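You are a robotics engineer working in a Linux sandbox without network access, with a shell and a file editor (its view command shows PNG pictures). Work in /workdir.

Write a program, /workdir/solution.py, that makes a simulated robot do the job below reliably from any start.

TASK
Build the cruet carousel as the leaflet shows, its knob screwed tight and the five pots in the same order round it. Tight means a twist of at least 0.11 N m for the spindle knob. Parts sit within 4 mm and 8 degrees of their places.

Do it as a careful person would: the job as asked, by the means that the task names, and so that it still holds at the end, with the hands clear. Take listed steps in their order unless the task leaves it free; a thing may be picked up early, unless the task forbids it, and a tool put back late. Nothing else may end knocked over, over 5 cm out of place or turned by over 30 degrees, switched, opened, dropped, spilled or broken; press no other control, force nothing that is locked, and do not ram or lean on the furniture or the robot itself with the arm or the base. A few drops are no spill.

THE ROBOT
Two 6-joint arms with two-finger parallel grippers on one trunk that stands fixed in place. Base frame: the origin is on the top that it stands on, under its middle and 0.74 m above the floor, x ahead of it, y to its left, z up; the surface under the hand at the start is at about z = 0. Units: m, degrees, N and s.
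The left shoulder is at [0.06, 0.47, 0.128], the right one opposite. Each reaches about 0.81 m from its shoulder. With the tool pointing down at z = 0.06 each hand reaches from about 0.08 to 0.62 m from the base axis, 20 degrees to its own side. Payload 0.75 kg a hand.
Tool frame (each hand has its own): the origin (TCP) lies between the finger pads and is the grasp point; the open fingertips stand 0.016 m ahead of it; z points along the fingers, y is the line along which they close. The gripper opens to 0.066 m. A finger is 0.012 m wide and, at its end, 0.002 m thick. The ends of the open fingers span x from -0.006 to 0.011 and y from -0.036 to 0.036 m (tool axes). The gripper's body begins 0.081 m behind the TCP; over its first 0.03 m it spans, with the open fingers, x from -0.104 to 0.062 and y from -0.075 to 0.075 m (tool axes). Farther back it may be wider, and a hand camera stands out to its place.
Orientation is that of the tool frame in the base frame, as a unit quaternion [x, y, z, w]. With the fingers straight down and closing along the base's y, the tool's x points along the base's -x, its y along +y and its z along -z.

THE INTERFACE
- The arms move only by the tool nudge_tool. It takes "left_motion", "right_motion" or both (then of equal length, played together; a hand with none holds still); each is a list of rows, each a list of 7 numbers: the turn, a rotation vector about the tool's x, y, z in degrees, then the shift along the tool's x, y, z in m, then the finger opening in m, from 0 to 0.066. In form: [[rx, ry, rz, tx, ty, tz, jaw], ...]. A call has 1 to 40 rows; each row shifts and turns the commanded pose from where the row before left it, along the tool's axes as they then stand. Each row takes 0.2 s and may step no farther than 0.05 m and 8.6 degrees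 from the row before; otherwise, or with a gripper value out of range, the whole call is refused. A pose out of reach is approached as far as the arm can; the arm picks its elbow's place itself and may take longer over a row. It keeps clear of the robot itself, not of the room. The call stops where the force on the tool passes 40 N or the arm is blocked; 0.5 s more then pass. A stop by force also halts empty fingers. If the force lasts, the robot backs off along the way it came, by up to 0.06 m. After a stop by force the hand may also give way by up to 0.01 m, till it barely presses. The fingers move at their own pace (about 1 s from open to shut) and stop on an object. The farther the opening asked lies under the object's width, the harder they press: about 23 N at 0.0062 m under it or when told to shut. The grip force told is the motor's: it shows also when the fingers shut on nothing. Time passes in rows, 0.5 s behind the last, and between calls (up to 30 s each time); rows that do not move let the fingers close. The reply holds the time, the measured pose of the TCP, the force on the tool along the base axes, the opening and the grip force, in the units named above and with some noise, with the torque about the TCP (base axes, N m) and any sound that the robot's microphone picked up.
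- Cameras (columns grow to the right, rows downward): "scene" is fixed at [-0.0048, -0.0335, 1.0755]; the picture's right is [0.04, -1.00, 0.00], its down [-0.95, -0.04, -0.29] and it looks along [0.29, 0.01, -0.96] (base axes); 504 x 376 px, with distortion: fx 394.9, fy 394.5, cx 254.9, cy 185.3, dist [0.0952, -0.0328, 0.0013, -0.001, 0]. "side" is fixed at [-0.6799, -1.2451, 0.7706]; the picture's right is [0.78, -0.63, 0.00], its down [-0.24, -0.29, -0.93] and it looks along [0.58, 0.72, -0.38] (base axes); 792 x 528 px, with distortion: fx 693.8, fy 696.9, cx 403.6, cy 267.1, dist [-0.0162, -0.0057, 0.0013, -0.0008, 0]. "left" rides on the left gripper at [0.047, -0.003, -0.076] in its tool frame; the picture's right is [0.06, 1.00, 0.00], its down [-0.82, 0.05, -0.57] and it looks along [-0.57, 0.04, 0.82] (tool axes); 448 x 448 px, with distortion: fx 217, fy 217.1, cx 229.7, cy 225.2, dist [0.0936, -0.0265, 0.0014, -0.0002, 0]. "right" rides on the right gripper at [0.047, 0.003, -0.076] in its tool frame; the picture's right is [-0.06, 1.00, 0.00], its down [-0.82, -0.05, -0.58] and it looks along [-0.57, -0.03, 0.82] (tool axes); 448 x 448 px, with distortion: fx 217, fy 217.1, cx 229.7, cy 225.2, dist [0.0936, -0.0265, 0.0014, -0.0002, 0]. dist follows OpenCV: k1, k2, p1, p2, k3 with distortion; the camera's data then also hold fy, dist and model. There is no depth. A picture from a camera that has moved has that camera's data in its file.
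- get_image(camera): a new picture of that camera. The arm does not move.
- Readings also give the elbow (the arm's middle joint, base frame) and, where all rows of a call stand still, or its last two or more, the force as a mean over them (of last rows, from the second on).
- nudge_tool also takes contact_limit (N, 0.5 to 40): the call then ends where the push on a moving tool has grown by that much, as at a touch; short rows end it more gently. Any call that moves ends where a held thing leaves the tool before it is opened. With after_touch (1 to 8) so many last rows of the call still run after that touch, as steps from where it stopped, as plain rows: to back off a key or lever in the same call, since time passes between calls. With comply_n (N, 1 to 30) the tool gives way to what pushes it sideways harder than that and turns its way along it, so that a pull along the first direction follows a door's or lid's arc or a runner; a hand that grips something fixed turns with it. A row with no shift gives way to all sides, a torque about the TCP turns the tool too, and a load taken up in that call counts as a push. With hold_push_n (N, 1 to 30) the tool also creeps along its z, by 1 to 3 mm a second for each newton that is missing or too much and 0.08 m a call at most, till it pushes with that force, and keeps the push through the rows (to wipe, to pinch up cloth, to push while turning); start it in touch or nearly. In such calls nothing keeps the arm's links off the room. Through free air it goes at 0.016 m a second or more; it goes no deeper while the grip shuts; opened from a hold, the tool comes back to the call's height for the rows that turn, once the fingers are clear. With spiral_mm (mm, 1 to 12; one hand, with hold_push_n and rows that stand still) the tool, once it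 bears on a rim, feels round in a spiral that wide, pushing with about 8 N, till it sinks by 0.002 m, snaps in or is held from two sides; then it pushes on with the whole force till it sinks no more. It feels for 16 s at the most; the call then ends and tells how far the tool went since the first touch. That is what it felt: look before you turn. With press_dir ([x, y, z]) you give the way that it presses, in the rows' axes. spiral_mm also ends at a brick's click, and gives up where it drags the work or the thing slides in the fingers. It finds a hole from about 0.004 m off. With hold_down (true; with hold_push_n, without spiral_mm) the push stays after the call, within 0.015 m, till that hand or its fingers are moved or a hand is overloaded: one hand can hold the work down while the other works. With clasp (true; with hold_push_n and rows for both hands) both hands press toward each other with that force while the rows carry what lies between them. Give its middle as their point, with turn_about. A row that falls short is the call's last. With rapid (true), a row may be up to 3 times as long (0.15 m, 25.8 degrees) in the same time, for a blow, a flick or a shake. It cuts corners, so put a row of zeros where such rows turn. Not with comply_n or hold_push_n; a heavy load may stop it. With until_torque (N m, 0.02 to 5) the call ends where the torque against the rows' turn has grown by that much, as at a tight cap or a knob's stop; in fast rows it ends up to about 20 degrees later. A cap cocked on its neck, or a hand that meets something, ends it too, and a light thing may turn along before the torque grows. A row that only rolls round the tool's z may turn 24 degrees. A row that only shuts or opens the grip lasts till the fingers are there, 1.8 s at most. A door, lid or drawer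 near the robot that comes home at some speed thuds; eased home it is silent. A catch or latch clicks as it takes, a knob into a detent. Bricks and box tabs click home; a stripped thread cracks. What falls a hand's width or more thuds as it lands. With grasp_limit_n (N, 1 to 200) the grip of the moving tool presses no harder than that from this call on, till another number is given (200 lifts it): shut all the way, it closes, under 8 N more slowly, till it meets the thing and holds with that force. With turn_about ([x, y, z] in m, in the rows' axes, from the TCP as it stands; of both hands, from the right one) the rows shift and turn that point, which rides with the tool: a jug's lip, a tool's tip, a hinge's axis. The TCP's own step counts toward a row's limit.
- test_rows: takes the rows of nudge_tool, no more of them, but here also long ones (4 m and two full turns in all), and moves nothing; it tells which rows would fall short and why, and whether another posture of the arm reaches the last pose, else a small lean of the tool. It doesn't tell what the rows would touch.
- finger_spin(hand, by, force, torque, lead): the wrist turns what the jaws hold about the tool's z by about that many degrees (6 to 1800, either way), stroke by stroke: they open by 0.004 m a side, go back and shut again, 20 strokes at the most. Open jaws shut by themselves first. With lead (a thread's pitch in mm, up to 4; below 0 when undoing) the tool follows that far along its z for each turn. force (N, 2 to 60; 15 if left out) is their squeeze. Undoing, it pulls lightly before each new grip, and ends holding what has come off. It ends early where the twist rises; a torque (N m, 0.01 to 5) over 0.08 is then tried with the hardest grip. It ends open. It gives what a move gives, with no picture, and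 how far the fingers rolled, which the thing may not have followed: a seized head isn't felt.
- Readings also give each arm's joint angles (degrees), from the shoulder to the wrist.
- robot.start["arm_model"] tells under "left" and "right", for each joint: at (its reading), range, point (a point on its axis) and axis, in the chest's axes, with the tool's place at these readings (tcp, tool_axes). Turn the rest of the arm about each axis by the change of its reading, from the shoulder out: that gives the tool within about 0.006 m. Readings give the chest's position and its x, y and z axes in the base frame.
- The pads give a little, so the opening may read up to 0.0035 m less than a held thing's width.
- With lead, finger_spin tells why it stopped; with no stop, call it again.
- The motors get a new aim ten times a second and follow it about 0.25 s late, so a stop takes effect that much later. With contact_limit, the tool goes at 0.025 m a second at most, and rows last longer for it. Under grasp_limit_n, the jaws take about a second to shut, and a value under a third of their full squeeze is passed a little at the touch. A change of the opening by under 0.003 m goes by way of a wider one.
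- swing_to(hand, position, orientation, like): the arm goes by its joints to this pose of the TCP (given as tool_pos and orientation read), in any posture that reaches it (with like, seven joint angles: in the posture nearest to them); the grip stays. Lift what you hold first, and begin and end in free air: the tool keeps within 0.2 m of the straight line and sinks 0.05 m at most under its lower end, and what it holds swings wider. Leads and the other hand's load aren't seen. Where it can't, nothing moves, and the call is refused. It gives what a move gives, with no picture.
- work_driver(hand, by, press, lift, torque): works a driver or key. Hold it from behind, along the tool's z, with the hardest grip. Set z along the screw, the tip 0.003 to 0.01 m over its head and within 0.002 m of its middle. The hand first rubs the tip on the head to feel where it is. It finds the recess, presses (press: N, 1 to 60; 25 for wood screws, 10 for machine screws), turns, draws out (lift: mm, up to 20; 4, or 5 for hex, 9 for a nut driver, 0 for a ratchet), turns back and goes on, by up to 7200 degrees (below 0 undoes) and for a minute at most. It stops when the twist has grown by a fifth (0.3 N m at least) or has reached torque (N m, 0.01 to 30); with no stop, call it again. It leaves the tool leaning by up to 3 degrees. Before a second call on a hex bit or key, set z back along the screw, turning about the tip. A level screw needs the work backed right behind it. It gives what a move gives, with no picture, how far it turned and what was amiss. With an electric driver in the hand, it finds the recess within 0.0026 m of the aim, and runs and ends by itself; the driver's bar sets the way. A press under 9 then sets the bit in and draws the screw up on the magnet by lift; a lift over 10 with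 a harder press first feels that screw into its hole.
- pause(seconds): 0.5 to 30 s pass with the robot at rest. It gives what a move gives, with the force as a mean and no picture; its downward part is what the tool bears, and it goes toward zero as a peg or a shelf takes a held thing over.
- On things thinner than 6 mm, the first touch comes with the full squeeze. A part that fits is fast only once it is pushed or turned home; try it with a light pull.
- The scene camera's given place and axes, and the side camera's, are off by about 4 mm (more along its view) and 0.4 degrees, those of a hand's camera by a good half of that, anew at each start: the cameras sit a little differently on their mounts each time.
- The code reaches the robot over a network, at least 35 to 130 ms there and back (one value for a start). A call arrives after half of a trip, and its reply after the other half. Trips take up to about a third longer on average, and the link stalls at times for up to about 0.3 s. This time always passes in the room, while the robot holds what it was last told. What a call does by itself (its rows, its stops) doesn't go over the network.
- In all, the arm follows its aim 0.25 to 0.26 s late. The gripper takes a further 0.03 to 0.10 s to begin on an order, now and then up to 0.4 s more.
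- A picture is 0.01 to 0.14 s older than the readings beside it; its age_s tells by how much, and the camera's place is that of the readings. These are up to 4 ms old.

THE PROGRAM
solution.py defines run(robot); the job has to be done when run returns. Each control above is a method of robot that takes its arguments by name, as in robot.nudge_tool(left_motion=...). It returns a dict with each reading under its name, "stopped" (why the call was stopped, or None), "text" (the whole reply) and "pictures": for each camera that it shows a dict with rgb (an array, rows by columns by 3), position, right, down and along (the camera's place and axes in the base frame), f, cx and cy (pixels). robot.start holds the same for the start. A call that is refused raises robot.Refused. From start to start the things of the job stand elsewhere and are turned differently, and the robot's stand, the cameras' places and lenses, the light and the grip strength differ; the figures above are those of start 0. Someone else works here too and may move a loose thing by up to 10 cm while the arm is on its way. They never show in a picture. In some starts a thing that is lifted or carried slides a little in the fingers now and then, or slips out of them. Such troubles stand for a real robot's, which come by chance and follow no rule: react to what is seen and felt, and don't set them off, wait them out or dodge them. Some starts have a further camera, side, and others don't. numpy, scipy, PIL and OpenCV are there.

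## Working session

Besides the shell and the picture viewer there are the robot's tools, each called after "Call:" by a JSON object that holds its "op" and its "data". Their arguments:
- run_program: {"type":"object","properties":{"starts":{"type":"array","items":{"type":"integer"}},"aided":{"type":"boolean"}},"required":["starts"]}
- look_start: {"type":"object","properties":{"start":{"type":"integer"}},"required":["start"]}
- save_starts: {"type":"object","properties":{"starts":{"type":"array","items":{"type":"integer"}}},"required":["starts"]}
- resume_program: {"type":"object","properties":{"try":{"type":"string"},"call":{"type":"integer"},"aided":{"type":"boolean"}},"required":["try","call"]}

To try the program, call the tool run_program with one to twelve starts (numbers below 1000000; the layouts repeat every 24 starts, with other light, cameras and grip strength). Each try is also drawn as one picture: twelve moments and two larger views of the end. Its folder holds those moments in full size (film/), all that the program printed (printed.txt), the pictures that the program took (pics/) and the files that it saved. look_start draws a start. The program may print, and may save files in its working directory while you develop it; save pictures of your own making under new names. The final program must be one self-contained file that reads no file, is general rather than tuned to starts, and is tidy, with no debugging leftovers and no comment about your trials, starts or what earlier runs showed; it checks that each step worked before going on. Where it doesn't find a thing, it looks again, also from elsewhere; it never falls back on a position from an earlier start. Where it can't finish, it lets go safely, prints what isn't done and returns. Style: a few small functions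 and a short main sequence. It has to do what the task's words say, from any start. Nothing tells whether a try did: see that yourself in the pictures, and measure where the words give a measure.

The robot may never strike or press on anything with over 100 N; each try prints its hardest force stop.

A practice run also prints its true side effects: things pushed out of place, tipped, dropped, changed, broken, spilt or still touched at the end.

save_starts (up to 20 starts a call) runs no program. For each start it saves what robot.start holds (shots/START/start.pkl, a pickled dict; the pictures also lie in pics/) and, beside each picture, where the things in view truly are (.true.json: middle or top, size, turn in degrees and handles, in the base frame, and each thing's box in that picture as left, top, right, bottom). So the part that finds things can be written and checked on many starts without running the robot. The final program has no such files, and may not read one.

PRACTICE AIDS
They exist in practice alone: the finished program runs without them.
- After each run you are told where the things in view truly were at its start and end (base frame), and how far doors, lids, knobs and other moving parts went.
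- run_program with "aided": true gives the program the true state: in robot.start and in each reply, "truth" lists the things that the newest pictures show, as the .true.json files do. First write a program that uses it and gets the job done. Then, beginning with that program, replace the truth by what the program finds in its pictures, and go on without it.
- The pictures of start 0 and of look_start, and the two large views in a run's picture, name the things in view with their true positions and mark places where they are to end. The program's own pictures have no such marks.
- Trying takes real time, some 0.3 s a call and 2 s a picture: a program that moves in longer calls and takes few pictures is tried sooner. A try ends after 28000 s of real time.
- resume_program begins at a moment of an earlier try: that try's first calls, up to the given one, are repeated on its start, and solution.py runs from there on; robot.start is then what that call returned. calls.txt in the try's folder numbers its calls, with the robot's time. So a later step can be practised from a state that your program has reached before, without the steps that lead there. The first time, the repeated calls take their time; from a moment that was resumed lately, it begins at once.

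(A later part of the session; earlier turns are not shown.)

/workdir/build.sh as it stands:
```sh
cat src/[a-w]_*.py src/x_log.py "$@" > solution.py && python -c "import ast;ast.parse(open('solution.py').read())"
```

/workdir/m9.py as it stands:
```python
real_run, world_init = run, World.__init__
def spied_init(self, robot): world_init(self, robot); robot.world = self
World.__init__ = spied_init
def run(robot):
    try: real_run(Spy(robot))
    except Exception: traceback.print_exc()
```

Call:
{"op": "run_program", "data": {"starts": [240,242,243,245,246,250,255,257,258,260,261,262]}}

```text
start 240: the program ran to its end; ended at 687 s after 377 calls; force stops 0; side effects: none; picture: runs/036_start240/film.png
truly, at the start (base frame, m): cruet stand base middle [0.291, -0.037, 0.051], turned -93.0 degrees; roller middle [0.093, 0.25, 0.012], turned -102.0 degrees; roller middle [0.448, 0.191, 0.017], turned 45.0 degrees; roller middle [0.44, 0.326, 0.017], turned -90.0 degrees; roller middle [0.391, 0.155, 0.017], turned -55.0 degrees; roller middle [0.544, 0.196, 0.012], turned 6.0 degrees; roller middle [0.45, 0.011, 0.012], turned 167.0 degrees; cruet platter middle [0.361, -0.325, 0.028], turned -90.0 degrees; soy cruet middle [0.556, 0.274, 0.043], turned 97.0 degrees; vinegar cruet middle [0.36, 0.27, 0.048], turned 161.0 degrees; salt shaker middle [0.06, 0.155, 0.032], turned -53.0 degrees; pepper shaker middle [0.386, 0.448, 0.032], turned -172.0 degrees; chilli pot middle [0.062, 0.33, 0.023], turned -141.0 degrees; chilli pot lid middle [0.086, -0.194, 0.014], turned 171.0 degrees; spindle knob middle [0.084, -0.061, 0.014], turned -60.0 degrees; roller tray middle [0.321, 0.245, 0.013], turned -90.0 degrees
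truly, at the end (base frame, m): cruet stand base middle [0.289, -0.035, 0.051], turned -95.0 degrees; roller middle [0.282, -0.109, 0.032], turned 85.0 degrees; roller middle [0.228, 0.006, 0.032], turned 145.0 degrees; roller middle [0.295, 0.039, 0.032], turned 86.0 degrees; roller middle [0.222, -0.067, 0.032], turned -155.0 degrees; roller middle [0.35, -0.077, 0.032], turned -35.0 degrees; roller middle [0.356, -0.003, 0.032], turned 25.0 degrees; cruet platter middle [0.289, -0.036, 0.067], turned -65.0 degrees; soy cruet middle [0.254, -0.1, 0.093], turned 33.0 degrees; vinegar cruet middle [0.338, -0.089, 0.093], turned 139.0 degrees; salt shaker middle [0.215, -0.022, 0.082], turned -166.0 degrees; pepper shaker middle [0.28, 0.038, 0.082], turned -77.0 degrees; chilli pot middle [0.355, -0.004, 0.073], turned -7.0 degrees; chilli pot lid middle [0.355, -0.004, 0.103], turned 129.0 degrees; spindle knob middle [0.289, -0.035, 0.105], turned -29.0 degrees; platter tray middle [0.321, -0.325, 0.006], turned -90.0 degrees
The carousel is built.

start 242: the program ran to its end; ended at 796 s after 394 calls; force stops 0; side effects: none; picture: runs/036_start242/film.png
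truly, at the start (base frame, m): cruet stand base middle [0.3, -0.051, 0.051], turned -90.0 degrees; roller middle [0.095, 0.266, 0.012], turned 101.0 degrees; roller middle [0.369, 0.202, 0.017], turned 94.0 degrees; roller middle [0.186, 0.273, 0.017], turned 130.0 degrees; roller middle [0.269, 0.373, 0.017], turned 84.0 degrees; roller middle [0.279, 0.131, 0.017], turned 114.0 degrees; roller middle [0.456, 0.026, 0.012], turned 158.0 degrees; cruet platter middle [0.361, -0.325, 0.028], turned -90.0 degrees; soy cruet middle [0.368, 0.303, 0.048], turned 25.0 degrees; vinegar cruet middle [0.253, 0.433, 0.043], turned 84.0 degrees; salt shaker middle [0.429, 0.187, 0.037], turned 38.0 degrees; pepper shaker middle [0.619, 0.269, 0.032], turned 166.0 degrees; chilli pot middle [0.124, -0.007, 0.023], turned 51.0 degrees; chilli pot lid middle [0.114, -0.189, 0.014], turned 2.0 degrees; spindle knob middle [0.11, -0.118, 0.014], turned -67.0 degrees; cruet carousel leaflet middle [0.6, -0.042, 0.133], turned -91.0 degrees
truly, at the end (base frame, m): cruet stand base middle [0.303, -0.058, 0.051], turned -94.0 degrees; roller middle [0.237, -0.09, 0.032], turned -154.0 degrees; roller middle [0.308, 0.016, 0.032], turned -94.0 degrees; roller middle [0.364, -0.099, 0.032], turned 147.0 degrees; roller middle [0.298, -0.131, 0.032], turned 86.0 degrees; roller middle [0.37, -0.025, 0.032], turned 26.0 degrees; cruet platter middle [0.303, -0.058, 0.067], turned -52.0 degrees; soy cruet middle [0.284, -0.131, 0.093], turned -76.0 degrees; vinegar cruet middle [0.365, -0.099, 0.093], turned -50.0 degrees; salt shaker middle [0.228, -0.062, 0.082], turned -109.0 degrees; pepper shaker middle [0.277, 0.01, 0.082], turned -95.0 degrees; chilli pot middle [0.361,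 -0.013, 0.073], turned 32.0 degrees; chilli pot lid middle [0.362, -0.013, 0.103], turned -13.0 degrees; spindle knob middle [0.303, -0.058, 0.105], turned -73.0 degrees; platter tray middle [0.321, -0.325, 0.006], turned -90.0 degrees
The carousel is built.

start 243: the program ran to its end; ended at 730 s after 367 calls; force stops 0; side effects: none; picture: runs/036_start243/film.png
truly, at the start (base frame, m): cruet stand base middle [0.365, 0.047, 0.051], turned -92.0 degrees; roller middle [0.079, 0.346, 0.012], turned 157.0 degrees; roller middle [0.324, 0.234, 0.017], turned 122.0 degrees; roller middle [0.169, 0.026, 0.012], turned 150.0 degrees; roller middle [0.25, 0.303, 0.017], turned 156.0 degrees; roller middle [0.111, 0.028, 0.012], turned -174.0 degrees; roller middle [0.162, 0.278, 0.012], turned 165.0 degrees; cruet platter middle [0.411, -0.225, 0.028], turned -90.0 degrees; soy cruet middle [0.415, 0.538, 0.043], turned 123.0 degrees; vinegar cruet middle [0.571, 0.334, 0.043], turned -132.0 degrees; salt shaker middle [0.473, 0.255, 0.037], turned 85.0 degrees; pepper shaker middle [0.358, 0.44, 0.037], turned -100.0 degrees; chilli pot middle [0.476, 0.356, 0.028], turned -50.0 degrees; chilli pot lid middle [0.177, -0.122, 0.014], turned -86.0 degrees; spindle knob middle [0.113, -0.102, 0.014], turned 32.0 degrees; roller tray middle [0.371, 0.345, 0.013], turned -90.0 degrees
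truly, at the end (base frame, m): cruet stand base middle [0.365, 0.047, 0.051], turned -92.0 degrees; roller middle [0.303, 0.087, 0.032], turned -33.0 degrees; roller middle [0.3, 0.013, 0.032], turned 28.0 degrees; roller middle [0.363, -0.026, 0.032], turned -92.0 degrees; roller middle [0.368, 0.121, 0.032], turned 88.0 degrees; roller middle [0.431, 0.081, 0.032], turned -152.0 degrees; roller middle [0.428, 0.007, 0.032], turned -32.0 degrees; cruet platter middle [0.366, 0.047, 0.067], turned -56.0 degrees; soy cruet middle [0.342, -0.022, 0.093], turned 26.0 degrees; vinegar cruet middle [0.424, 0.002, 0.093], turned -174.0 degrees; salt shaker middle [0.292, 0.049, 0.082], turned -84.0 degrees; pepper shaker middle [0.345, 0.118, 0.082], turned -13.0 degrees; chilli pot middle [0.426, 0.088, 0.073], turned 1.0 degrees; chilli pot lid middle [0.426, 0.088, 0.103], turned 7.0 degrees; spindle knob middle [0.365, 0.047, 0.105], turned 54.0 degrees; roller tray middle [0.373, 0.348, 0.013], turned -91.0 degrees
The carousel is built.

start 245: the program ran to its end; ended at 641 s after 362 calls; force stops 0; side effects: none; picture: runs/036_start245/film.png
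truly, at the start (base frame, m): cruet stand base middle [0.318, -0.013, 0.051], turned -90.0 degrees; roller middle [0.597, 0.234, 0.012], turned 73.0 degrees; roller middle [0.252, 0.198, 0.017], turned 144.0 degrees; roller middle [0.128, 0.074, 0.012], turned -113.0 degrees; roller middle [0.432, 0.119, 0.012], turned -173.0 degrees; roller middle [0.475, 0.457, 0.012], turned -31.0 degrees; roller middle [0.181, -0.044, 0.012], turned 106.0 degrees; cruet platter middle [0.361, -0.275, 0.028], turned -90.0 degrees; soy cruet middle [0.243, 0.334, 0.048], turned -42.0 degrees; vinegar cruet middle [0.422, 0.23, 0.048], turned 84.0 degrees; salt shaker middle [0.305, 0.51, 0.032], turned -7.0 degrees; pepper shaker middle [-0.016, 0.272, 0.032], turned 107.0 degrees; chilli pot middle [0.319, 0.272, 0.028], turned 101.0 degrees; chilli pot lid middle [0.115, -0.127, 0.014], turned 118.0 degrees; spindle knob middle [0.192, -0.317, 0.019], turned -151.0 degrees; roller tray middle [0.321, 0.295, 0.013], turned -90.0 degrees
truly, at the end (base frame, m): cruet stand base middle [0.319, -0.014, 0.051], turned -90.0 degrees; roller middle [0.319, 0.06, 0.032], turned 90.0 degrees; roller middle [0.382, 0.023, 0.032], turned -150.0 degrees; roller middle [0.32, -0.088, 0.032], turned 89.0 degrees; roller middle [0.256, -0.051, 0.032], turned 30.0 degrees; roller middle [0.256, 0.023, 0.032], turned 150.0 degrees; roller middle [0.384, -0.051, 0.032], turned -30.0 degrees; cruet platter middle [0.319, -0.014, 0.067], turned -49.0 degrees; soy cruet middle [0.304, -0.086, 0.093], turned -25.0 degrees; vinegar cruet middle [0.383, -0.05, 0.093], turned 64.0 degrees; salt shaker middle [0.246, -0.021, 0.082], turned 146.0 degrees; pepper shaker middle [0.289, 0.053, 0.082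], turned -69.0 degrees; chilli pot middle [0.374, 0.034, 0.073], turned -157.0 degrees; chilli pot lid middle [0.373, 0.034, 0.103], turned -150.0 degrees; spindle knob middle [0.319, -0.014, 0.105], turned -133.0 degrees
The carousel is built.

start 246: the program ran to its end; ended at 378 s after 212 calls; force stops 0; side effects: none; picture: runs/036_start246/film.png
truly, at the start (base frame, m): cruet stand base middle [0.288, -0.025, 0.051], turned -87.0 degrees; roller middle [0.343, 0.456, 0.012], turned 38.0 degrees; roller middle [0.101, 0.027, 0.012], turned -71.0 degrees; roller middle [0.455, 0.086, 0.012], turned -131.0 degrees; roller middle [0.413, 0.435, 0.012], turned -176.0 degrees; roller middle [0.177, 0.195, 0.017], turned 112.0 degrees; roller middle [0.028, 0.196, 0.012], turned 43.0 degrees; cruet platter middle [0.361, -0.325, 0.028], turned -90.0 degrees; soy cruet middle [0.661, 0.257, 0.043], turned -174.0 degrees; vinegar cruet middle [0.391, 0.329, 0.048], turned 8.0 degrees; salt shaker middle [0.537, 0.278, 0.032], turned -5.0 degrees; pepper shaker middle [0.249, 0.292, 0.037], turned -136.0 degrees; chilli pot middle [0.428, 0.16, 0.028], turned 118.0 degrees; chilli pot lid middle [0.091, -0.265, 0.014], turned 26.0 degrees; spindle knob middle [0.203, -0.366, 0.019], turned -17.0 degrees; platter tray middle [0.321, -0.325, 0.006], turned -90.0 degrees
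truly, at the end (base frame, m): cruet stand base middle [0.288, -0.025, 0.051], turned -87.0 degrees; roller middle [0.343, 0.456, 0.012], turned 38.0 degrees; roller middle [0.292, -0.099, 0.032], turned 93.0 degrees; roller middle [0.349, 0.015, 0.032], turned -148.0 degrees; roller middle [0.245, -0.036, 0.03], turned 133.0 degrees; roller middle [0.353, -0.058, 0.032], turned -27.0 degrees; roller middle [0.226, -0.065, 0.032], turned 34.0 degrees; cruet platter middle [0.361, -0.325, 0.028], turned -90.0 degrees; soy cruet middle [0.661, 0.257, 0.043], turned -174.0 degrees; vinegar cruet middle [0.391, 0.33, 0.048], turned 8.0 degrees; salt shaker middle [0.537, 0.278, 0.032], turned -5.0 degrees; pepper shaker middle [0.249, 0.293, 0.037], turned -136.0 degrees; chilli pot middle [0.427, 0.161, 0.028], turned 118.0 degrees; chilli pot lid middle [0.091, -0.265, 0.014], turned 26.0 degrees; spindle knob middle [0.203, -0.366, 0.019], turned -17.0 degrees; platter tray middle [0.321, -0.325, 0.006], turned -90.0 degrees
Giving up: the roller does not go to its place as it is held. Not done: roller, platter, knob, vinegar, soy, pepper, salt, chilli, lid.

start 250: the program ran to its end; ended at 731 s after 365 calls; force stops 0; side effects: none; picture: runs/036_start250/film.png
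truly, at the start (base frame, m): cruet stand base middle [0.308, 0.01, 0.051], turned -90.0 degrees; roller middle [0.173, 0.259, 0.017], turned 135.0 degrees; roller middle [0.373, 0.485, 0.012], turned -46.0 degrees; roller middle [0.16, 0.015, 0.012], turned 90.0 degrees; roller middle [0.467, 0.421, 0.017], turned 115.0 degrees; roller middle [0.446, 0.095, 0.012], turned -44.0 degrees; roller middle [0.432, 0.314, 0.017], turned 48.0 degrees; cruet platter middle [0.333, -0.31, 0.028], turned -88.0 degrees; soy cruet middle [0.639, 0.255, 0.043], turned -162.0 degrees; vinegar cruet middle [0.345, 0.314, 0.048], turned -85.0 degrees; salt shaker middle [0.353, 0.192, 0.037], turned -29.0 degrees; pepper shaker middle [0.103, 0.171, 0.032], turned 179.0 degrees; chilli pot middle [0.085, 0.338, 0.023], turned -134.0 degrees; chilli pot lid middle [0.184, -0.281, 0.019], turned 91.0 degrees; spindle knob middle [0.119, -0.123, 0.014], turned -42.0 degrees; platter tray middle [0.293, -0.311, 0.006], turned -88.0 degrees
truly, at the end (base frame, m): cruet stand base middle [0.308, 0.009, 0.051], turned -91.0 degrees; roller middle [0.307, -0.066, 0.032], turned -92.0 degrees; roller middle [0.371, -0.028, 0.032], turned -31.0 degrees; roller middle [0.373, 0.045, 0.032], turned 29.0 degrees; roller middle [0.243, -0.028, 0.032], turned -151.0 degrees; roller middle [0.244, 0.047, 0.032], turned 149.0 degrees; cruet platter middle [0.308, 0.009, 0.067], turned -49.0 degrees; soy cruet middle [0.29, -0.062, 0.093], turned 144.0 degrees; vinegar cruet middle [0.37, -0.03, 0.093], turned -128.0 degrees; salt shaker middle [0.234, 0.003, 0.082], turned -169.0 degrees; pepper shaker middle [0.279, 0.076, 0.082], turned -21.0 degrees; chilli pot middle [0.364, 0.057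, 0.073], turned -51.0 degrees; chilli pot lid middle [0.363, 0.056, 0.103], turned 154.0 degrees; spindle knob middle [0.308, 0.009, 0.105], turned -59.0 degrees; platter tray middle [0.293, -0.311, 0.006], turned -88.0 degrees
The carousel is built.

start 255: the program ran to its end; ended at 735 s after 397 calls; force stops 0; side effects: none; picture: runs/036_start255/film.png
truly, at the start (base frame, m): cruet stand base middle [0.343, 0.029, 0.051], turned -87.0 degrees; roller middle [0.026, 0.207, 0.012], turned 116.0 degrees; roller middle [0.169, -0.053, 0.012], turned -176.0 degrees; roller middle [0.379, 0.395, 0.017], turned 10.0 degrees; roller middle [0.181, 0.344, 0.017], turned -140.0 degrees; roller middle [0.309, 0.476, 0.012], turned -8.0 degrees; roller middle [0.366, 0.222, 0.017], turned -41.0 degrees; cruet platter middle [0.351, -0.238, 0.028], turned -89.0 degrees; soy cruet middle [0.278, 0.459, 0.043], turned 95.0 degrees; vinegar cruet middle [0.266, 0.338, 0.048], turned 120.0 degrees; salt shaker middle [0.397, 0.507, 0.032], turned 35.0 degrees; pepper shaker middle [0.074, 0.338, 0.032], turned -178.0 degrees; chilli pot middle [0.345, 0.322, 0.028], turned -82.0 degrees; chilli pot lid middle [0.147, 0.014, 0.014], turned 133.0 degrees; spindle knob middle [0.178, -0.216, 0.019], turned 167.0 degrees; roller tray middle [0.321, 0.295, 0.013], turned -90.0 degrees
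truly, at the end (base frame, m): cruet stand base middle [0.344, 0.024, 0.051], turned -90.0 degrees; roller middle [0.344, -0.05, 0.032], turned 90.0 degrees; roller middle [0.409, -0.014, 0.032], turned 149.0 degrees; roller middle [0.281, 0.061, 0.032], turned -30.0 degrees; roller middle [0.281, -0.012, 0.032], turned -150.0 degrees; cruet platter middle [0.345, 0.023, 0.067], turned -55.0 degrees; soy cruet middle [0.32, -0.045, 0.093], turned 107.0 degrees; vinegar cruet middle [0.402, -0.02, 0.093], turned 119.0 degrees; salt shaker middle [0.27, 0.025, 0.082], turned -133.0 degrees; pepper shaker middle [0.324, 0.095, 0.082], turned -14.0 degrees; chilli pot middle [0.405, 0.065, 0.073], turned -17.0 degrees; chilli pot lid middle [0.406, 0.064, 0.103], turned -139.0 degrees; spindle knob middle [0.344, 0.024, 0.105], turned -175.0 degrees
The carousel is built.

start 257: the program ran to its end; ended at 794 s after 431 calls; force stops 0; side effects: none; picture: runs/036_start257/film.png
truly, at the start (base frame, m): cruet stand base middle [0.337, -0.015, 0.051], turned -90.0 degrees; roller middle [0.385, 0.347, 0.017], turned -16.0 degrees; roller middle [0.484, 0.041, 0.012], turned 67.0 degrees; roller middle [0.168, 0.064, 0.012], turned -66.0 degrees; roller middle [0.248, 0.187, 0.017], turned -83.0 degrees; roller middle [0.365, 0.18, 0.017], turned 59.0 degrees; roller middle [0.344, 0.244, 0.017], turned -117.0 degrees; cruet platter middle [0.38, -0.282, 0.028], turned -71.0 degrees; soy cruet middle [0.239, 0.478, 0.043], turned -22.0 degrees; vinegar cruet middle [0.485, 0.379, 0.048], turned 121.0 degrees; salt shaker middle [0.605, 0.271, 0.032], turned 13.0 degrees; pepper shaker middle [0.64, 0.43, 0.032], turned -49.0 degrees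; chilli pot middle [0.406, 0.286, 0.028], turned 13.0 degrees; chilli pot lid middle [0.121, -0.128, 0.014], turned 85.0 degrees; spindle knob middle [0.503, -0.045, 0.014], turned -75.0 degrees; platter tray middle [0.371, -0.275, 0.006], turned -90.0 degrees
truly, at the end (base frame, m): cruet stand base middle [0.343, -0.025, 0.051], turned -99.0 degrees; roller middle [0.286, 0.021, 0.032], turned -39.0 degrees; roller middle [0.332, -0.098, 0.032], turned 82.0 degrees; roller middle [0.401, -0.071, 0.032], turned 141.0 degrees; roller middle [0.412, 0.002, 0.032], turned 22.0 degrees; roller middle [0.274, -0.052, 0.032], turned 21.0 degrees; roller middle [0.354, 0.047, 0.032], turned 81.0 degrees; cruet platter middle [0.343, -0.024, 0.067], turned -55.0 degrees; soy cruet middle [0.318, -0.093, 0.093], turned 150.0 degrees; vinegar cruet middle [0.402, -0.068, 0.093], turned 119.0 degrees; salt shaker middle [0.27, -0.024, 0.082], turned -121.0 degrees; pepper shaker middle [0.321, 0.047, 0.082], turned 26.0 degrees; chilli pot middle [0.403, 0.018, 0.073], turned 108.0 degrees; chilli pot lid middle [0.403, 0.017, 0.103], turned 124.0 degrees; spindle knob middle [0.343, -0.025, 0.105], turned -95.0 degrees; roller tray middle [0.371, 0.295, 0.013], turned -90.0 degrees
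The carousel is built.

start 258: the program ran to its end; ended at 641 s after 348 calls; force stops 0; side effects: none; picture: runs/036_start258/film.png
truly, at the start (base frame, m): cruet stand base middle [0.23, 0.024, 0.051], turned -8.0 degrees; roller middle [0.612, 0.267, 0.012], turned -91.0 degrees; roller middle [0.057, 0.242, 0.012], turned 43.0 degrees; roller middle [0.468, 0.386, 0.017], turned 179.0 degrees; roller middle [0.311, 0.373, 0.017], turned 159.0 degrees; roller middle [0.362, 0.313, 0.017], turned 119.0 degrees; roller middle [0.245, 0.331, 0.017], turned 9.0 degrees; cruet platter middle [0.34, -0.269, 0.028], turned -90.0 degrees; soy cruet middle [0.348, 0.214, 0.048], turned 174.0 degrees; vinegar cruet middle [0.43, 0.085, 0.043], turned -23.0 degrees; salt shaker middle [0.449, 0.491, 0.032], turned -105.0 degrees; pepper shaker middle [0.422, 0.19, 0.037], turned 158.0 degrees; chilli pot middle [0.123, 0.203, 0.023], turned -66.0 degrees; chilli pot lid middle [0.16, -0.302, 0.019], turned 37.0 degrees; spindle knob middle [0.377, -0.055, 0.014], turned -140.0 degrees; platter tray middle [0.3, -0.27, 0.006], turned -90.0 degrees
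truly, at the end (base frame, m): cruet stand base middle [0.228, 0.025, 0.051], turned -10.0 degrees; roller middle [0.181, -0.033, 0.032], turned 50.0 degrees; roller middle [0.254, -0.044, 0.032], turned 110.0 degrees; roller middle [0.202, 0.095, 0.032], turned 111.0 degrees; roller middle [0.275, 0.082, 0.032], turned -130.0 degrees; roller middle [0.301, 0.013, 0.032], turned 170.0 degrees; roller middle [0.155, 0.038, 0.032], turned 170.0 degrees; cruet platter middle [0.228, 0.025, 0.067], turned -45.0 degrees; soy cruet middle [0.216, -0.046, 0.093], turned 108.0 degrees; vinegar cruet middle [0.295, -0.008, 0.093], turned -19.0 degrees; salt shaker middle [0.154, 0.014, 0.082], turned 67.0 degrees; pepper shaker middle [0.195, 0.091, 0.082], turned -7.0 degrees; chilli pot middle [0.28, 0.077, 0.073], turned 25.0 degrees; chilli pot lid middle [0.28, 0.077, 0.103], turned -69.0 degrees; spindle knob middle [0.228, 0.025, 0.105], turned -136.0 degrees
The carousel is built.

start 260: the program ran to its end; ended at 1303 s after 812 calls; force stops 0; side effects: none; picture: runs/036_start260/film.png
truly, at the start (base frame, m): cruet stand base middle [0.227, 0.005, 0.051], turned 173.0 degrees; roller middle [0.35, 0.498, 0.012], turned 35.0 degrees; roller middle [0.326, 0.298, 0.017], turned 128.0 degrees; roller middle [0.262, 0.242, 0.017], turned -152.0 degrees; roller middle [0.472, 0.315, 0.017], turned -4.0 degrees; roller middle [0.046, 0.238, 0.012], turned -129.0 degrees; roller middle [0.327, 0.38, 0.017], turned 130.0 degrees; cruet platter middle [0.361, -0.275, 0.028], turned -90.0 degrees; soy cruet middle [0.205, 0.504, 0.043], turned -169.0 degrees; vinegar cruet middle [0.509, 0.409, 0.043], turned 134.0 degrees; salt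 shaker middle [0.4, 0.306, 0.037], turned -27.0 degrees; pepper shaker middle [0.606, 0.29, 0.032], turned 156.0 degrees; chilli pot middle [0.424, 0.076, 0.023], turned 154.0 degrees; chilli pot lid middle [0.194, -0.368, 0.019], turned 30.0 degrees; spindle knob middle [0.025, -0.209, 0.014], turned -45.0 degrees; roller tray middle [0.321, 0.295, 0.013], turned -90.0 degrees
truly, at the end (base frame, m): cruet stand base middle [0.226, 0.003, 0.051], turned 172.0 degrees; roller middle [0.153, 0.013, 0.032], turned -8.0 degrees; roller middle [0.3, -0.008, 0.032], turned 172.0 degrees; roller middle [0.199, 0.071, 0.032], turned 110.0 degrees; roller middle [0.254, -0.065, 0.032], turned -68.0 degrees; roller middle [0.181, -0.055, 0.032], turned -128.0 degrees; roller middle [0.272, 0.061, 0.032], turned -128.0 degrees; cruet platter middle [0.226, 0.003, 0.067], turned -42.0 degrees; soy cruet middle [0.221, -0.071, 0.093], turned 23.0 degrees; vinegar cruet middle [0.293, -0.025, 0.093], turned 95.0 degrees; salt shaker middle [0.155, -0.014, 0.082], turned -166.0 degrees; pepper shaker middle [0.19, 0.066, 0.082], turned -21.0 degrees; chilli pot middle [0.275, 0.059, 0.073], turned -108.0 degrees; chilli pot lid middle [0.274, 0.059, 0.103], turned -75.0 degrees; spindle knob middle [0.226, 0.003, 0.105], turned -77.0 degrees
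The carousel is built.

start 261: the program ran to its end; ended at 721 s after 411 calls; force stops 0; side effects: none; picture: runs/036_start261/film.png
truly, at the start (base frame, m): cruet stand base middle [0.282, 0.066, 0.051], turned -1.0 degrees; roller middle [0.383, 0.429, 0.017], turned 33.0 degrees; roller middle [0.472, 0.4, 0.017], turned 126.0 degrees; roller middle [0.455, 0.038, 0.012], turned 13.0 degrees; roller middle [0.316, 0.529, 0.012], turned 125.0 degrees; roller middle [0.515, 0.171, 0.012], turned 0.0 degrees; roller middle [0.503, 0.341, 0.017], turned -128.0 degrees; cruet platter middle [0.411, -0.225, 0.028], turned -90.0 degrees; soy cruet middle [0.391, 0.554, 0.043], turned 82.0 degrees; vinegar cruet middle [0.476, 0.269, 0.048], turned -15.0 degrees; salt shaker middle [0.472, 0.102, 0.032], turned -67.0 degrees; pepper shaker middle [0.058, 0.33, 0.032], turned -175.0 degrees; chilli pot middle [0.361, 0.271, 0.028], turned 32.0 degrees; chilli pot lid middle [0.125, -0.272, 0.014], turned 81.0 degrees; spindle knob middle [0.277, -0.071, 0.014], turned 99.0 degrees; roller tray middle [0.371, 0.345, 0.013], turned -90.0 degrees
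truly, at the end (base frame, m): cruet stand base middle [0.275, 0.07, 0.051], turned -5.0 degrees; roller middle [0.317, 0.131, 0.032], turned 55.0 degrees; roller middle [0.202, 0.077, 0.032], turned -5.0 degrees; roller middle [0.307, 0.003, 0.032], turned 115.0 degrees; roller middle [0.244, 0.137, 0.032], turned -65.0 degrees; roller middle [0.234, 0.01, 0.032], turned 55.0 degrees; roller middle [0.349, 0.064, 0.032], turned 175.0 degrees; cruet platter middle [0.275, 0.071, 0.067], turned -41.0 degrees; soy cruet middle [0.27, -0.003, 0.093], turned -37.0 degrees; vinegar cruet middle [0.344, 0.043, 0.093], turned -31.0 degrees; salt shaker middle [0.203, 0.053, 0.082], turned 141.0 degrees; pepper shaker middle [0.237, 0.134, 0.082], turned 69.0 degrees; chilli pot middle [0.322, 0.127, 0.073], turned 113.0 degrees; chilli pot lid middle [0.323, 0.127, 0.103], turned -12.0 degrees; spindle knob middle [0.275, 0.07, 0.105], turned 61.0 degrees; roller tray middle [0.371, 0.345, 0.013], turned -90.0 degrees
The carousel is built.

start 262: the program ran to its end; ended at 770 s after 417 calls; force stops 0; side effects: none; picture: runs/036_start262/film.png
truly, at the start (base frame, m): cruet stand base middle [0.305, -0.061, 0.051], turned -90.0 degrees; roller middle [0.22, 0.052, 0.012], turned 166.0 degrees; roller middle [0.467, 0.054, 0.012], turned 36.0 degrees; roller middle [0.079, -0.044, 0.012], turned -65.0 degrees; roller middle [0.303, 0.468, 0.012], turned -87.0 degrees; roller middle [0.236, 0.172, 0.017], turned -1.0 degrees; roller middle [0.409, 0.414, 0.012], turned -113.0 degrees; cruet platter middle [0.361, -0.325, 0.028], turned -90.0 degrees; soy cruet middle [0.337, 0.296, 0.048], turned -153.0 degrees; vinegar cruet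 middle [0.443, 0.206, 0.048], turned 67.0 degrees; salt shaker middle [0.517, 0.438, 0.032], turned -133.0 degrees; pepper shaker middle [0.404, 0.353, 0.028], turned -118.0 degrees; chilli pot middle [0.558, 0.314, 0.023], turned -155.0 degrees; chilli pot lid middle [0.09, -0.298, 0.014], turned 25.0 degrees; spindle knob middle [0.188, -0.448, 0.019], turned -39.0 degrees; roller tray middle [0.321, 0.245, 0.013], turned -90.0 degrees
truly, at the end (base frame, m): cruet stand base middle [0.308, -0.065, 0.051], turned -92.0 degrees; roller middle [0.371, -0.104, 0.032], turned 148.0 degrees; roller middle [0.306, -0.138, 0.032], turned 88.0 degrees; roller middle [0.31, 0.01, 0.032], turned 88.0 degrees; roller middle [0.245, -0.026, 0.032], turned 148.0 degrees; roller middle [0.373, -0.03, 0.032], turned 28.0 degrees; cruet platter middle [0.308, -0.065, 0.067], turned -51.0 degrees; soy cruet middle [0.288, -0.134, 0.093], turned 119.0 degrees; vinegar cruet middle [0.37, -0.105, 0.093], turned 6.0 degrees; salt shaker middle [0.234, -0.069, 0.082], turned 36.0 degrees; pepper shaker middle [0.282, 0.004, 0.082], turned -1.0 degrees; chilli pot middle [0.366, -0.019, 0.073], turned 60.0 degrees; chilli pot lid middle [0.365, -0.02, 0.103], turned -14.0 degrees; spindle knob middle [0.308, -0.065, 0.105], turned 71.0 degrees; platter tray middle [0.321, -0.325, 0.006], turned -90.0 degrees
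The carousel is built.
```

```bash
cd /workdir; ls runs/036_start246 runs/036_start246/film; ls runs/036_start246/pics | tail -30; tail -75 runs/036_start246/calls.txt | cut -c1-150
```

```text
runs/036_start246:
calls.txt
film
film.png
pics
printed.txt
solution.py

runs/036_start246/film:
00_0s.png
01_8s.png
02_37s.png
03_50s.png
04_73s.png
05_98s.png
06_125s.png
07_157s.png
08_212s.png
09_250s.png
10_315s.png
11_378s.png
143_right.json
143_right.png
150_right.json
150_right.png
154_left.json
154_left.png
156_left.json
156_left.png
162_left.json
162_left.png
168_left.json
168_left.png
171_left.json
171_left.png
173_left.json
173_left.png
179_left.json
179_left.png
186_left.json
186_left.png
188_left.json
188_left.png
190_left.json
190_left.png
196_left.json
196_left.png
204_left.json
204_left.png
206_left.json
206_left.png
138 256.6 s nudge_tool
139 258.0 s nudge_tool
140 258.1 s get_image
141 266.7 s nudge_tool
142 266.8 s get_image
143 270.6 s nudge_tool
144 270.8 s get_image
145 272.9 s nudge_tool
146 274.6 s nudge_tool
147 275.7 s nudge_tool
148 276.9 s nudge_tool
149 279.8 s nudge_tool
150 279.9 s get_image
151 282.2 s nudge_tool
152 283.8 s nudge_tool
153 284.8 s nudge_tool
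154 286.2 s nudge_tool
155 288.1 s nudge_tool
156 288.2 s get_image
157 292.5 s nudge_tool
158 292.7 s get_image
159 295.5 s nudge_tool
160 295.6 s get_image
161 298.7 s nudge_tool
162 300.4 s nudge_tool
163 301.7 s nudge_tool
164 310.4 s nudge_tool
165 310.5 s get_image
166 313.0 s nudge_tool
167 313.8 s nudge_tool
168 314.6 s nudge_tool
169 316.1 s nudge_tool
170 317.5 s nudge_tool
171 319.4 s nudge_tool
172 319.5 s get_image
173 326.4 s nudge_tool
174 326.6 s get_image
175 327.8 s nudge_tool
176 329.2 s nudge_tool
177 330.5 s nudge_tool
178 331.8 s nudge_tool
179 333.1 s nudge_tool
180 334.4 s nudge_tool
181 335.8 s nudge_tool
182 337.1 s nudge_tool
183 338.4 s nudge_tool
184 339.6 s nudge_tool
185 340.9 s nudge_tool
186 342.2 s nudge_tool
187 343.5 s nudge_tool
188 344.8 s nudge_tool
189 346.1 s nudge_tool
190 347.4 s nudge_tool
191 348.7 s nudge_tool
192 349.9 s nudge_tool
193 351.2 s nudge_tool
194 352.5 s nudge_tool
195 353.8 s nudge_tool
196 355.1 s nudge_tool
197 356.4 s nudge_tool
198 357.7 s nudge_tool
199 359.0 s nudge_tool
200 360.3 s nudge_tool
201 361.6 s nudge_tool
202 362.8 s nudge_tool
203 364.1 s nudge_tool
204 365.3 s nudge_tool
205 366.6 s nudge_tool
206 368.1 s nudge_tool
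207 369.1 s nudge_tool
208 370.2 s nudge_tool
209 371.4 s nudge_tool
210 372.8 s nudge_tool
211 373.7 s swing_to
212 377.8 s nudge_tool
```

View /workdir/runs/036_start246/film.png

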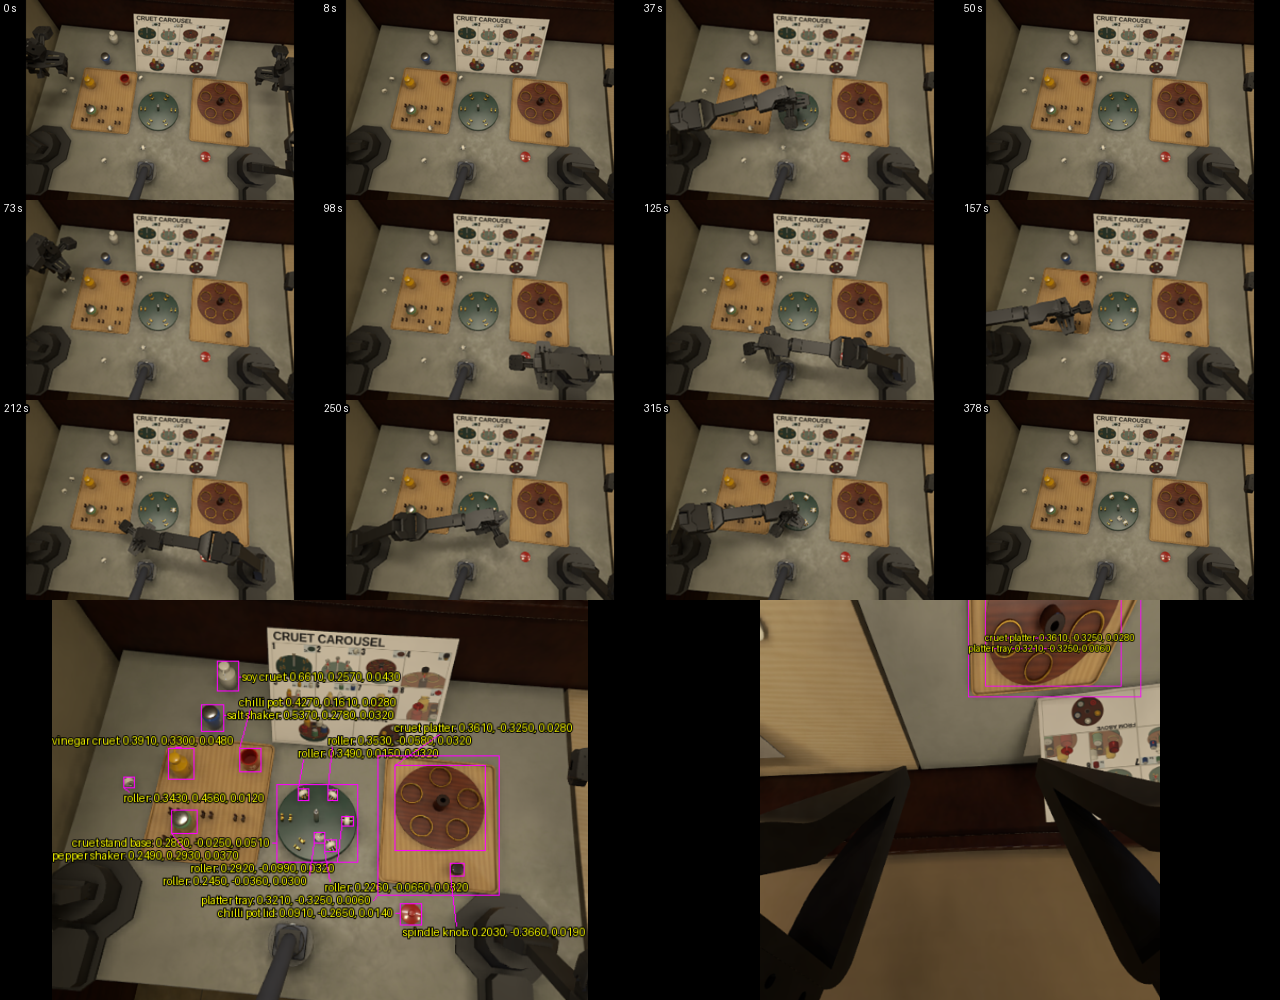

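```bash
cd /workdir && cat > t90.py <<'EOF'
import sys,glob,cv2,numpy as np
d=sys.argv[1]; fs=sorted(glob.glob(d+'/pics/*.png'),key=lambda f:int(f.split('/')[-1].split('_')[0]))
a,b=int(sys.argv[2]),int(sys.argv[3]); cols=int(sys.argv[4]); sz=int(sys.argv[5])
fs=fs[a:b or None]; ims=[]
for f in fs:
    im=cv2.resize(cv2.imread(f),(sz,sz)); cv2.putText(im,f.split('/')[-1][:-4],(4,16),0,0.55,(0,255,255),1); ims.append(im)
while len(ims)%cols: ims.append(0*ims[0])
cv2.imwrite('v/c.png',np.vstack([np.hstack(ims[i:i+cols]) for i in range(0,len(ims),cols)])); print(len(fs))
EOF
python t90.py runs/036_start246 -12 0 4 380; ls runs/036_start260/pics/*.png | wc -l
```

```text
12
299
```

View /workdir/v/c.png

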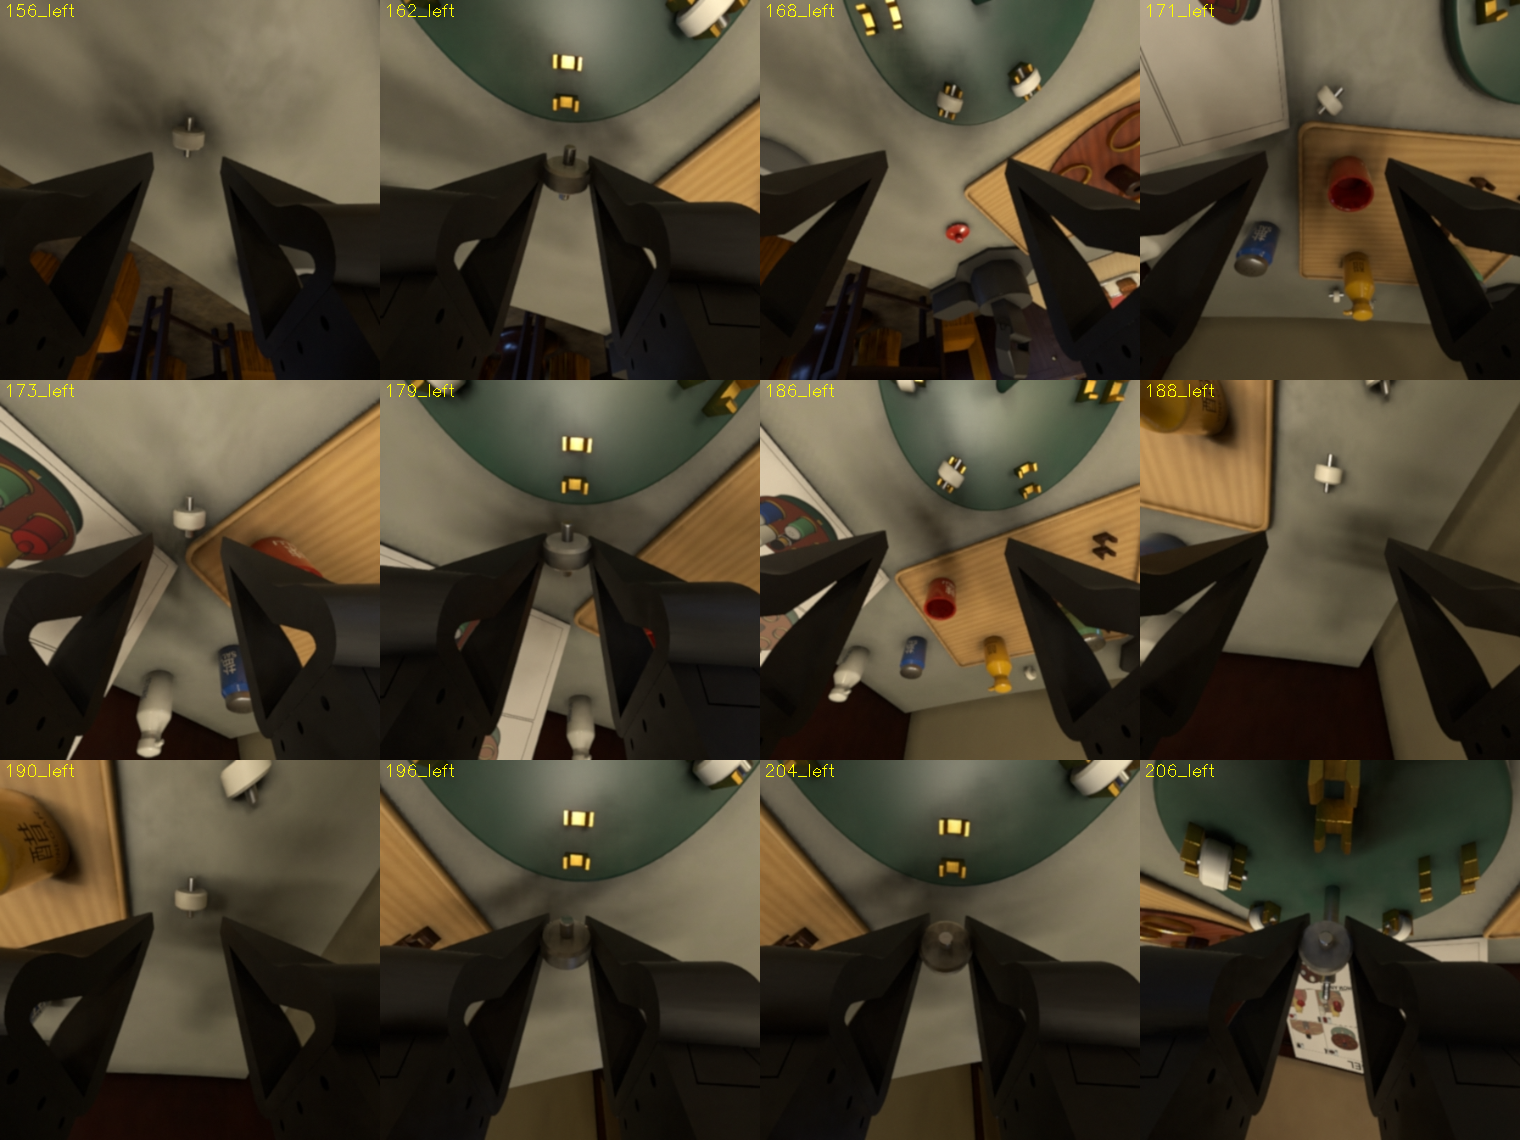

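View /workdir/runs/036_start260/film.png

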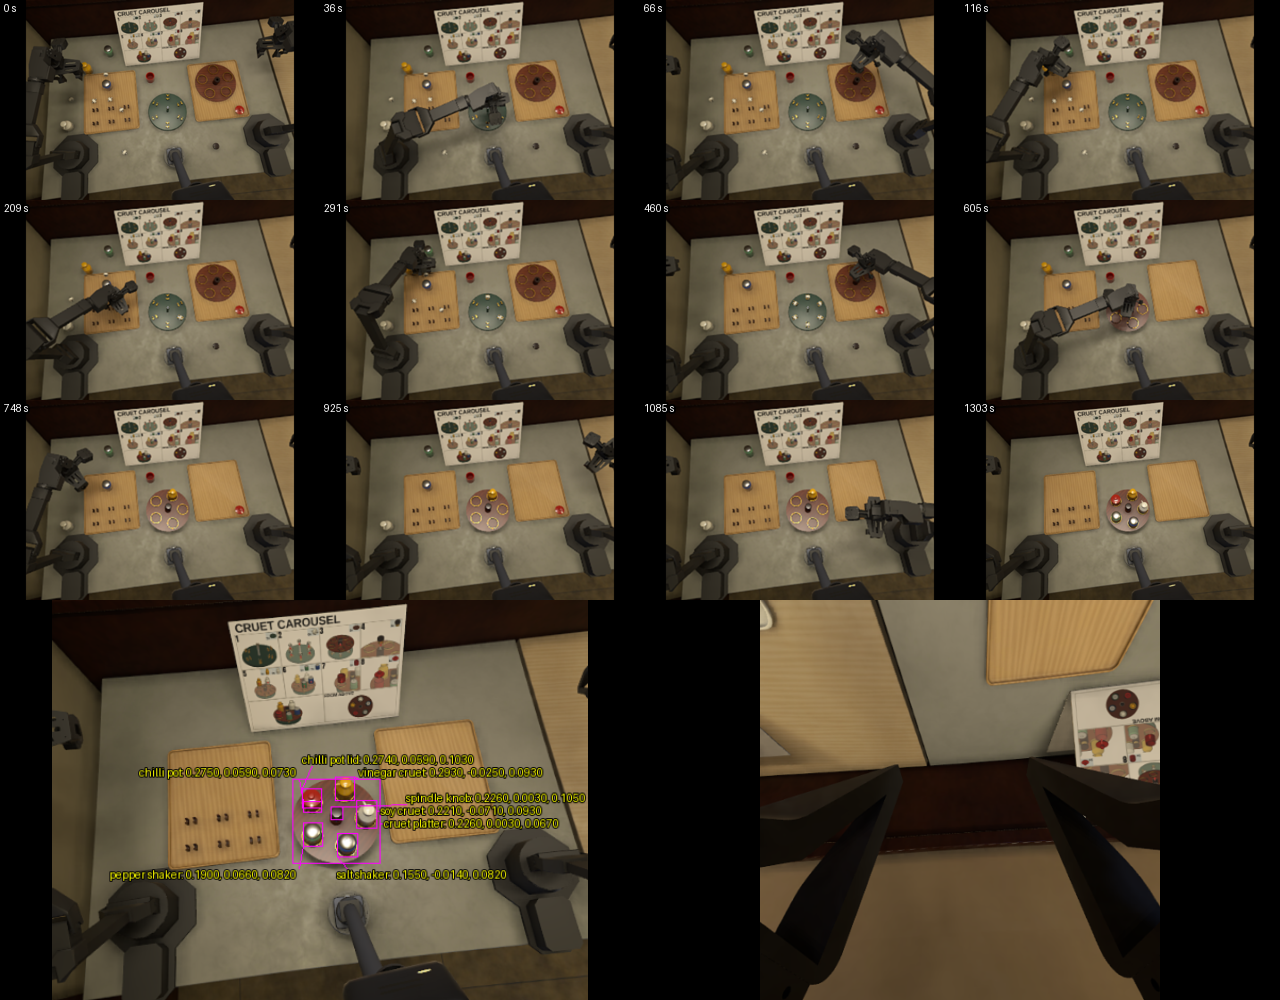

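```bash
cd /workdir && sh build.sh m9.py
```

```text
(no output)
```

Call:
{"op": "run_program", "data": {"starts": [246,260]}}

```text
start 246: the program ran to its end; ended at 350 s after 179 calls; force stops 0; side effects: none; picture: runs/037_start246/film.png
truly, at the start (base frame, m): cruet stand base middle [0.288, -0.025, 0.051], turned -87.0 degrees; roller middle [0.343, 0.456, 0.012], turned 38.0 degrees; roller middle [0.101, 0.027, 0.012], turned -71.0 degrees; roller middle [0.455, 0.086, 0.012], turned -131.0 degrees; roller middle [0.413, 0.435, 0.012], turned -176.0 degrees; roller middle [0.177, 0.195, 0.017], turned 112.0 degrees; roller middle [0.028, 0.196, 0.012], turned 43.0 degrees; cruet platter middle [0.361, -0.325, 0.028], turned -90.0 degrees; soy cruet middle [0.661, 0.257, 0.043], turned -174.0 degrees; vinegar cruet middle [0.391, 0.329, 0.048], turned 8.0 degrees; salt shaker middle [0.537, 0.278, 0.032], turned -5.0 degrees; pepper shaker middle [0.249, 0.292, 0.037], turned -136.0 degrees; chilli pot middle [0.428, 0.16, 0.028], turned 118.0 degrees; chilli pot lid middle [0.091, -0.265, 0.014], turned 26.0 degrees; spindle knob middle [0.203, -0.366, 0.019], turned -17.0 degrees; platter tray middle [0.321, -0.325, 0.006], turned -90.0 degrees
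truly, at the end (base frame, m): cruet stand base middle [0.288, -0.025, 0.051], turned -87.0 degrees; roller middle [0.335, 0.533, 0.012], turned 99.0 degrees; roller middle [0.292, -0.099, 0.032], turned 91.0 degrees; roller middle [0.226, -0.066, 0.032], turned 33.0 degrees; roller middle [0.222, 0.008, 0.032], turned -26.0 degrees; roller middle [0.353, -0.059, 0.032], turned 153.0 degrees; roller middle [0.349, 0.015, 0.032], turned -147.0 degrees; cruet platter middle [0.361, -0.325, 0.028], turned -90.0 degrees; soy cruet middle [0.661, 0.257, 0.043], turned -174.0 degrees; vinegar cruet middle [0.391, 0.33, 0.048], turned 8.0 degrees; salt shaker middle [0.537, 0.278, 0.032], turned -5.0 degrees; pepper shaker middle [0.249, 0.293, 0.037], turned -137.0 degrees; chilli pot middle [0.427, 0.161, 0.028], turned 118.0 degrees; chilli pot lid middle [0.091, -0.265, 0.014], turned 26.0 degrees; spindle knob middle [0.203, -0.366, 0.019], turned -17.0 degrees; platter tray middle [0.321, -0.325, 0.006], turned -90.0 degrees
Giving up: the left arm has no view of the place. Not done: roller, platter, knob, vinegar, soy, pepper, salt, chilli, lid.

start 260: the program ran to its end; ended at 823 s after 472 calls; force stops 0; side effects: none; picture: runs/037_start260/film.png
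truly, at the start (base frame, m): cruet stand base middle [0.227, 0.005, 0.051], turned 173.0 degrees; roller middle [0.35, 0.498, 0.012], turned 35.0 degrees; roller middle [0.326, 0.298, 0.017], turned 128.0 degrees; roller middle [0.262, 0.242, 0.017], turned -152.0 degrees; roller middle [0.472, 0.315, 0.017], turned -4.0 degrees; roller middle [0.046, 0.238, 0.012], turned -129.0 degrees; roller middle [0.327, 0.38, 0.017], turned 130.0 degrees; cruet platter middle [0.361, -0.275, 0.028], turned -90.0 degrees; soy cruet middle [0.205, 0.504, 0.043], turned -169.0 degrees; vinegar cruet middle [0.509, 0.409, 0.043], turned 134.0 degrees; salt shaker middle [0.4, 0.306, 0.037], turned -27.0 degrees; pepper shaker middle [0.606, 0.29, 0.032], turned 156.0 degrees; chilli pot middle [0.424, 0.076, 0.023], turned 154.0 degrees; chilli pot lid middle [0.194, -0.368, 0.019], turned 30.0 degrees; spindle knob middle [0.025, -0.209, 0.014], turned -45.0 degrees; roller tray middle [0.321, 0.295, 0.013], turned -90.0 degrees
truly, at the end (base frame, m): cruet stand base middle [0.225, 0.005, 0.051], turned 172.0 degrees; roller middle [0.197, 0.074, 0.032], turned -68.0 degrees; roller middle [0.298, -0.005, 0.032], turned 172.0 degrees; roller middle [0.252, -0.063, 0.032], turned 112.0 degrees; roller middle [0.27, 0.064, 0.032], turned 51.0 degrees; roller middle [0.179, -0.052, 0.032], turned -128.0 degrees; roller middle [0.151, 0.016, 0.032], turned 173.0 degrees; cruet platter middle [0.225, 0.005, 0.067], turned -47.0 degrees; soy cruet middle [0.213, -0.067, 0.093], turned -7.0 degrees; vinegar cruet middle [0.29, -0.03, 0.093], turned 96.0 degrees; salt shaker middle [0.152, -0.004, 0.082], turned 172.0 degrees; pepper shaker middle [0.194, 0.072, 0.082],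 turned -154.0 degrees; chilli pot middle [0.279, 0.056, 0.073], turned -91.0 degrees; chilli pot lid middle [0.279, 0.056, 0.103], turned -45.0 degrees; spindle knob middle [0.225, 0.005, 0.105], turned -77.0 degrees
The carousel is built.
```

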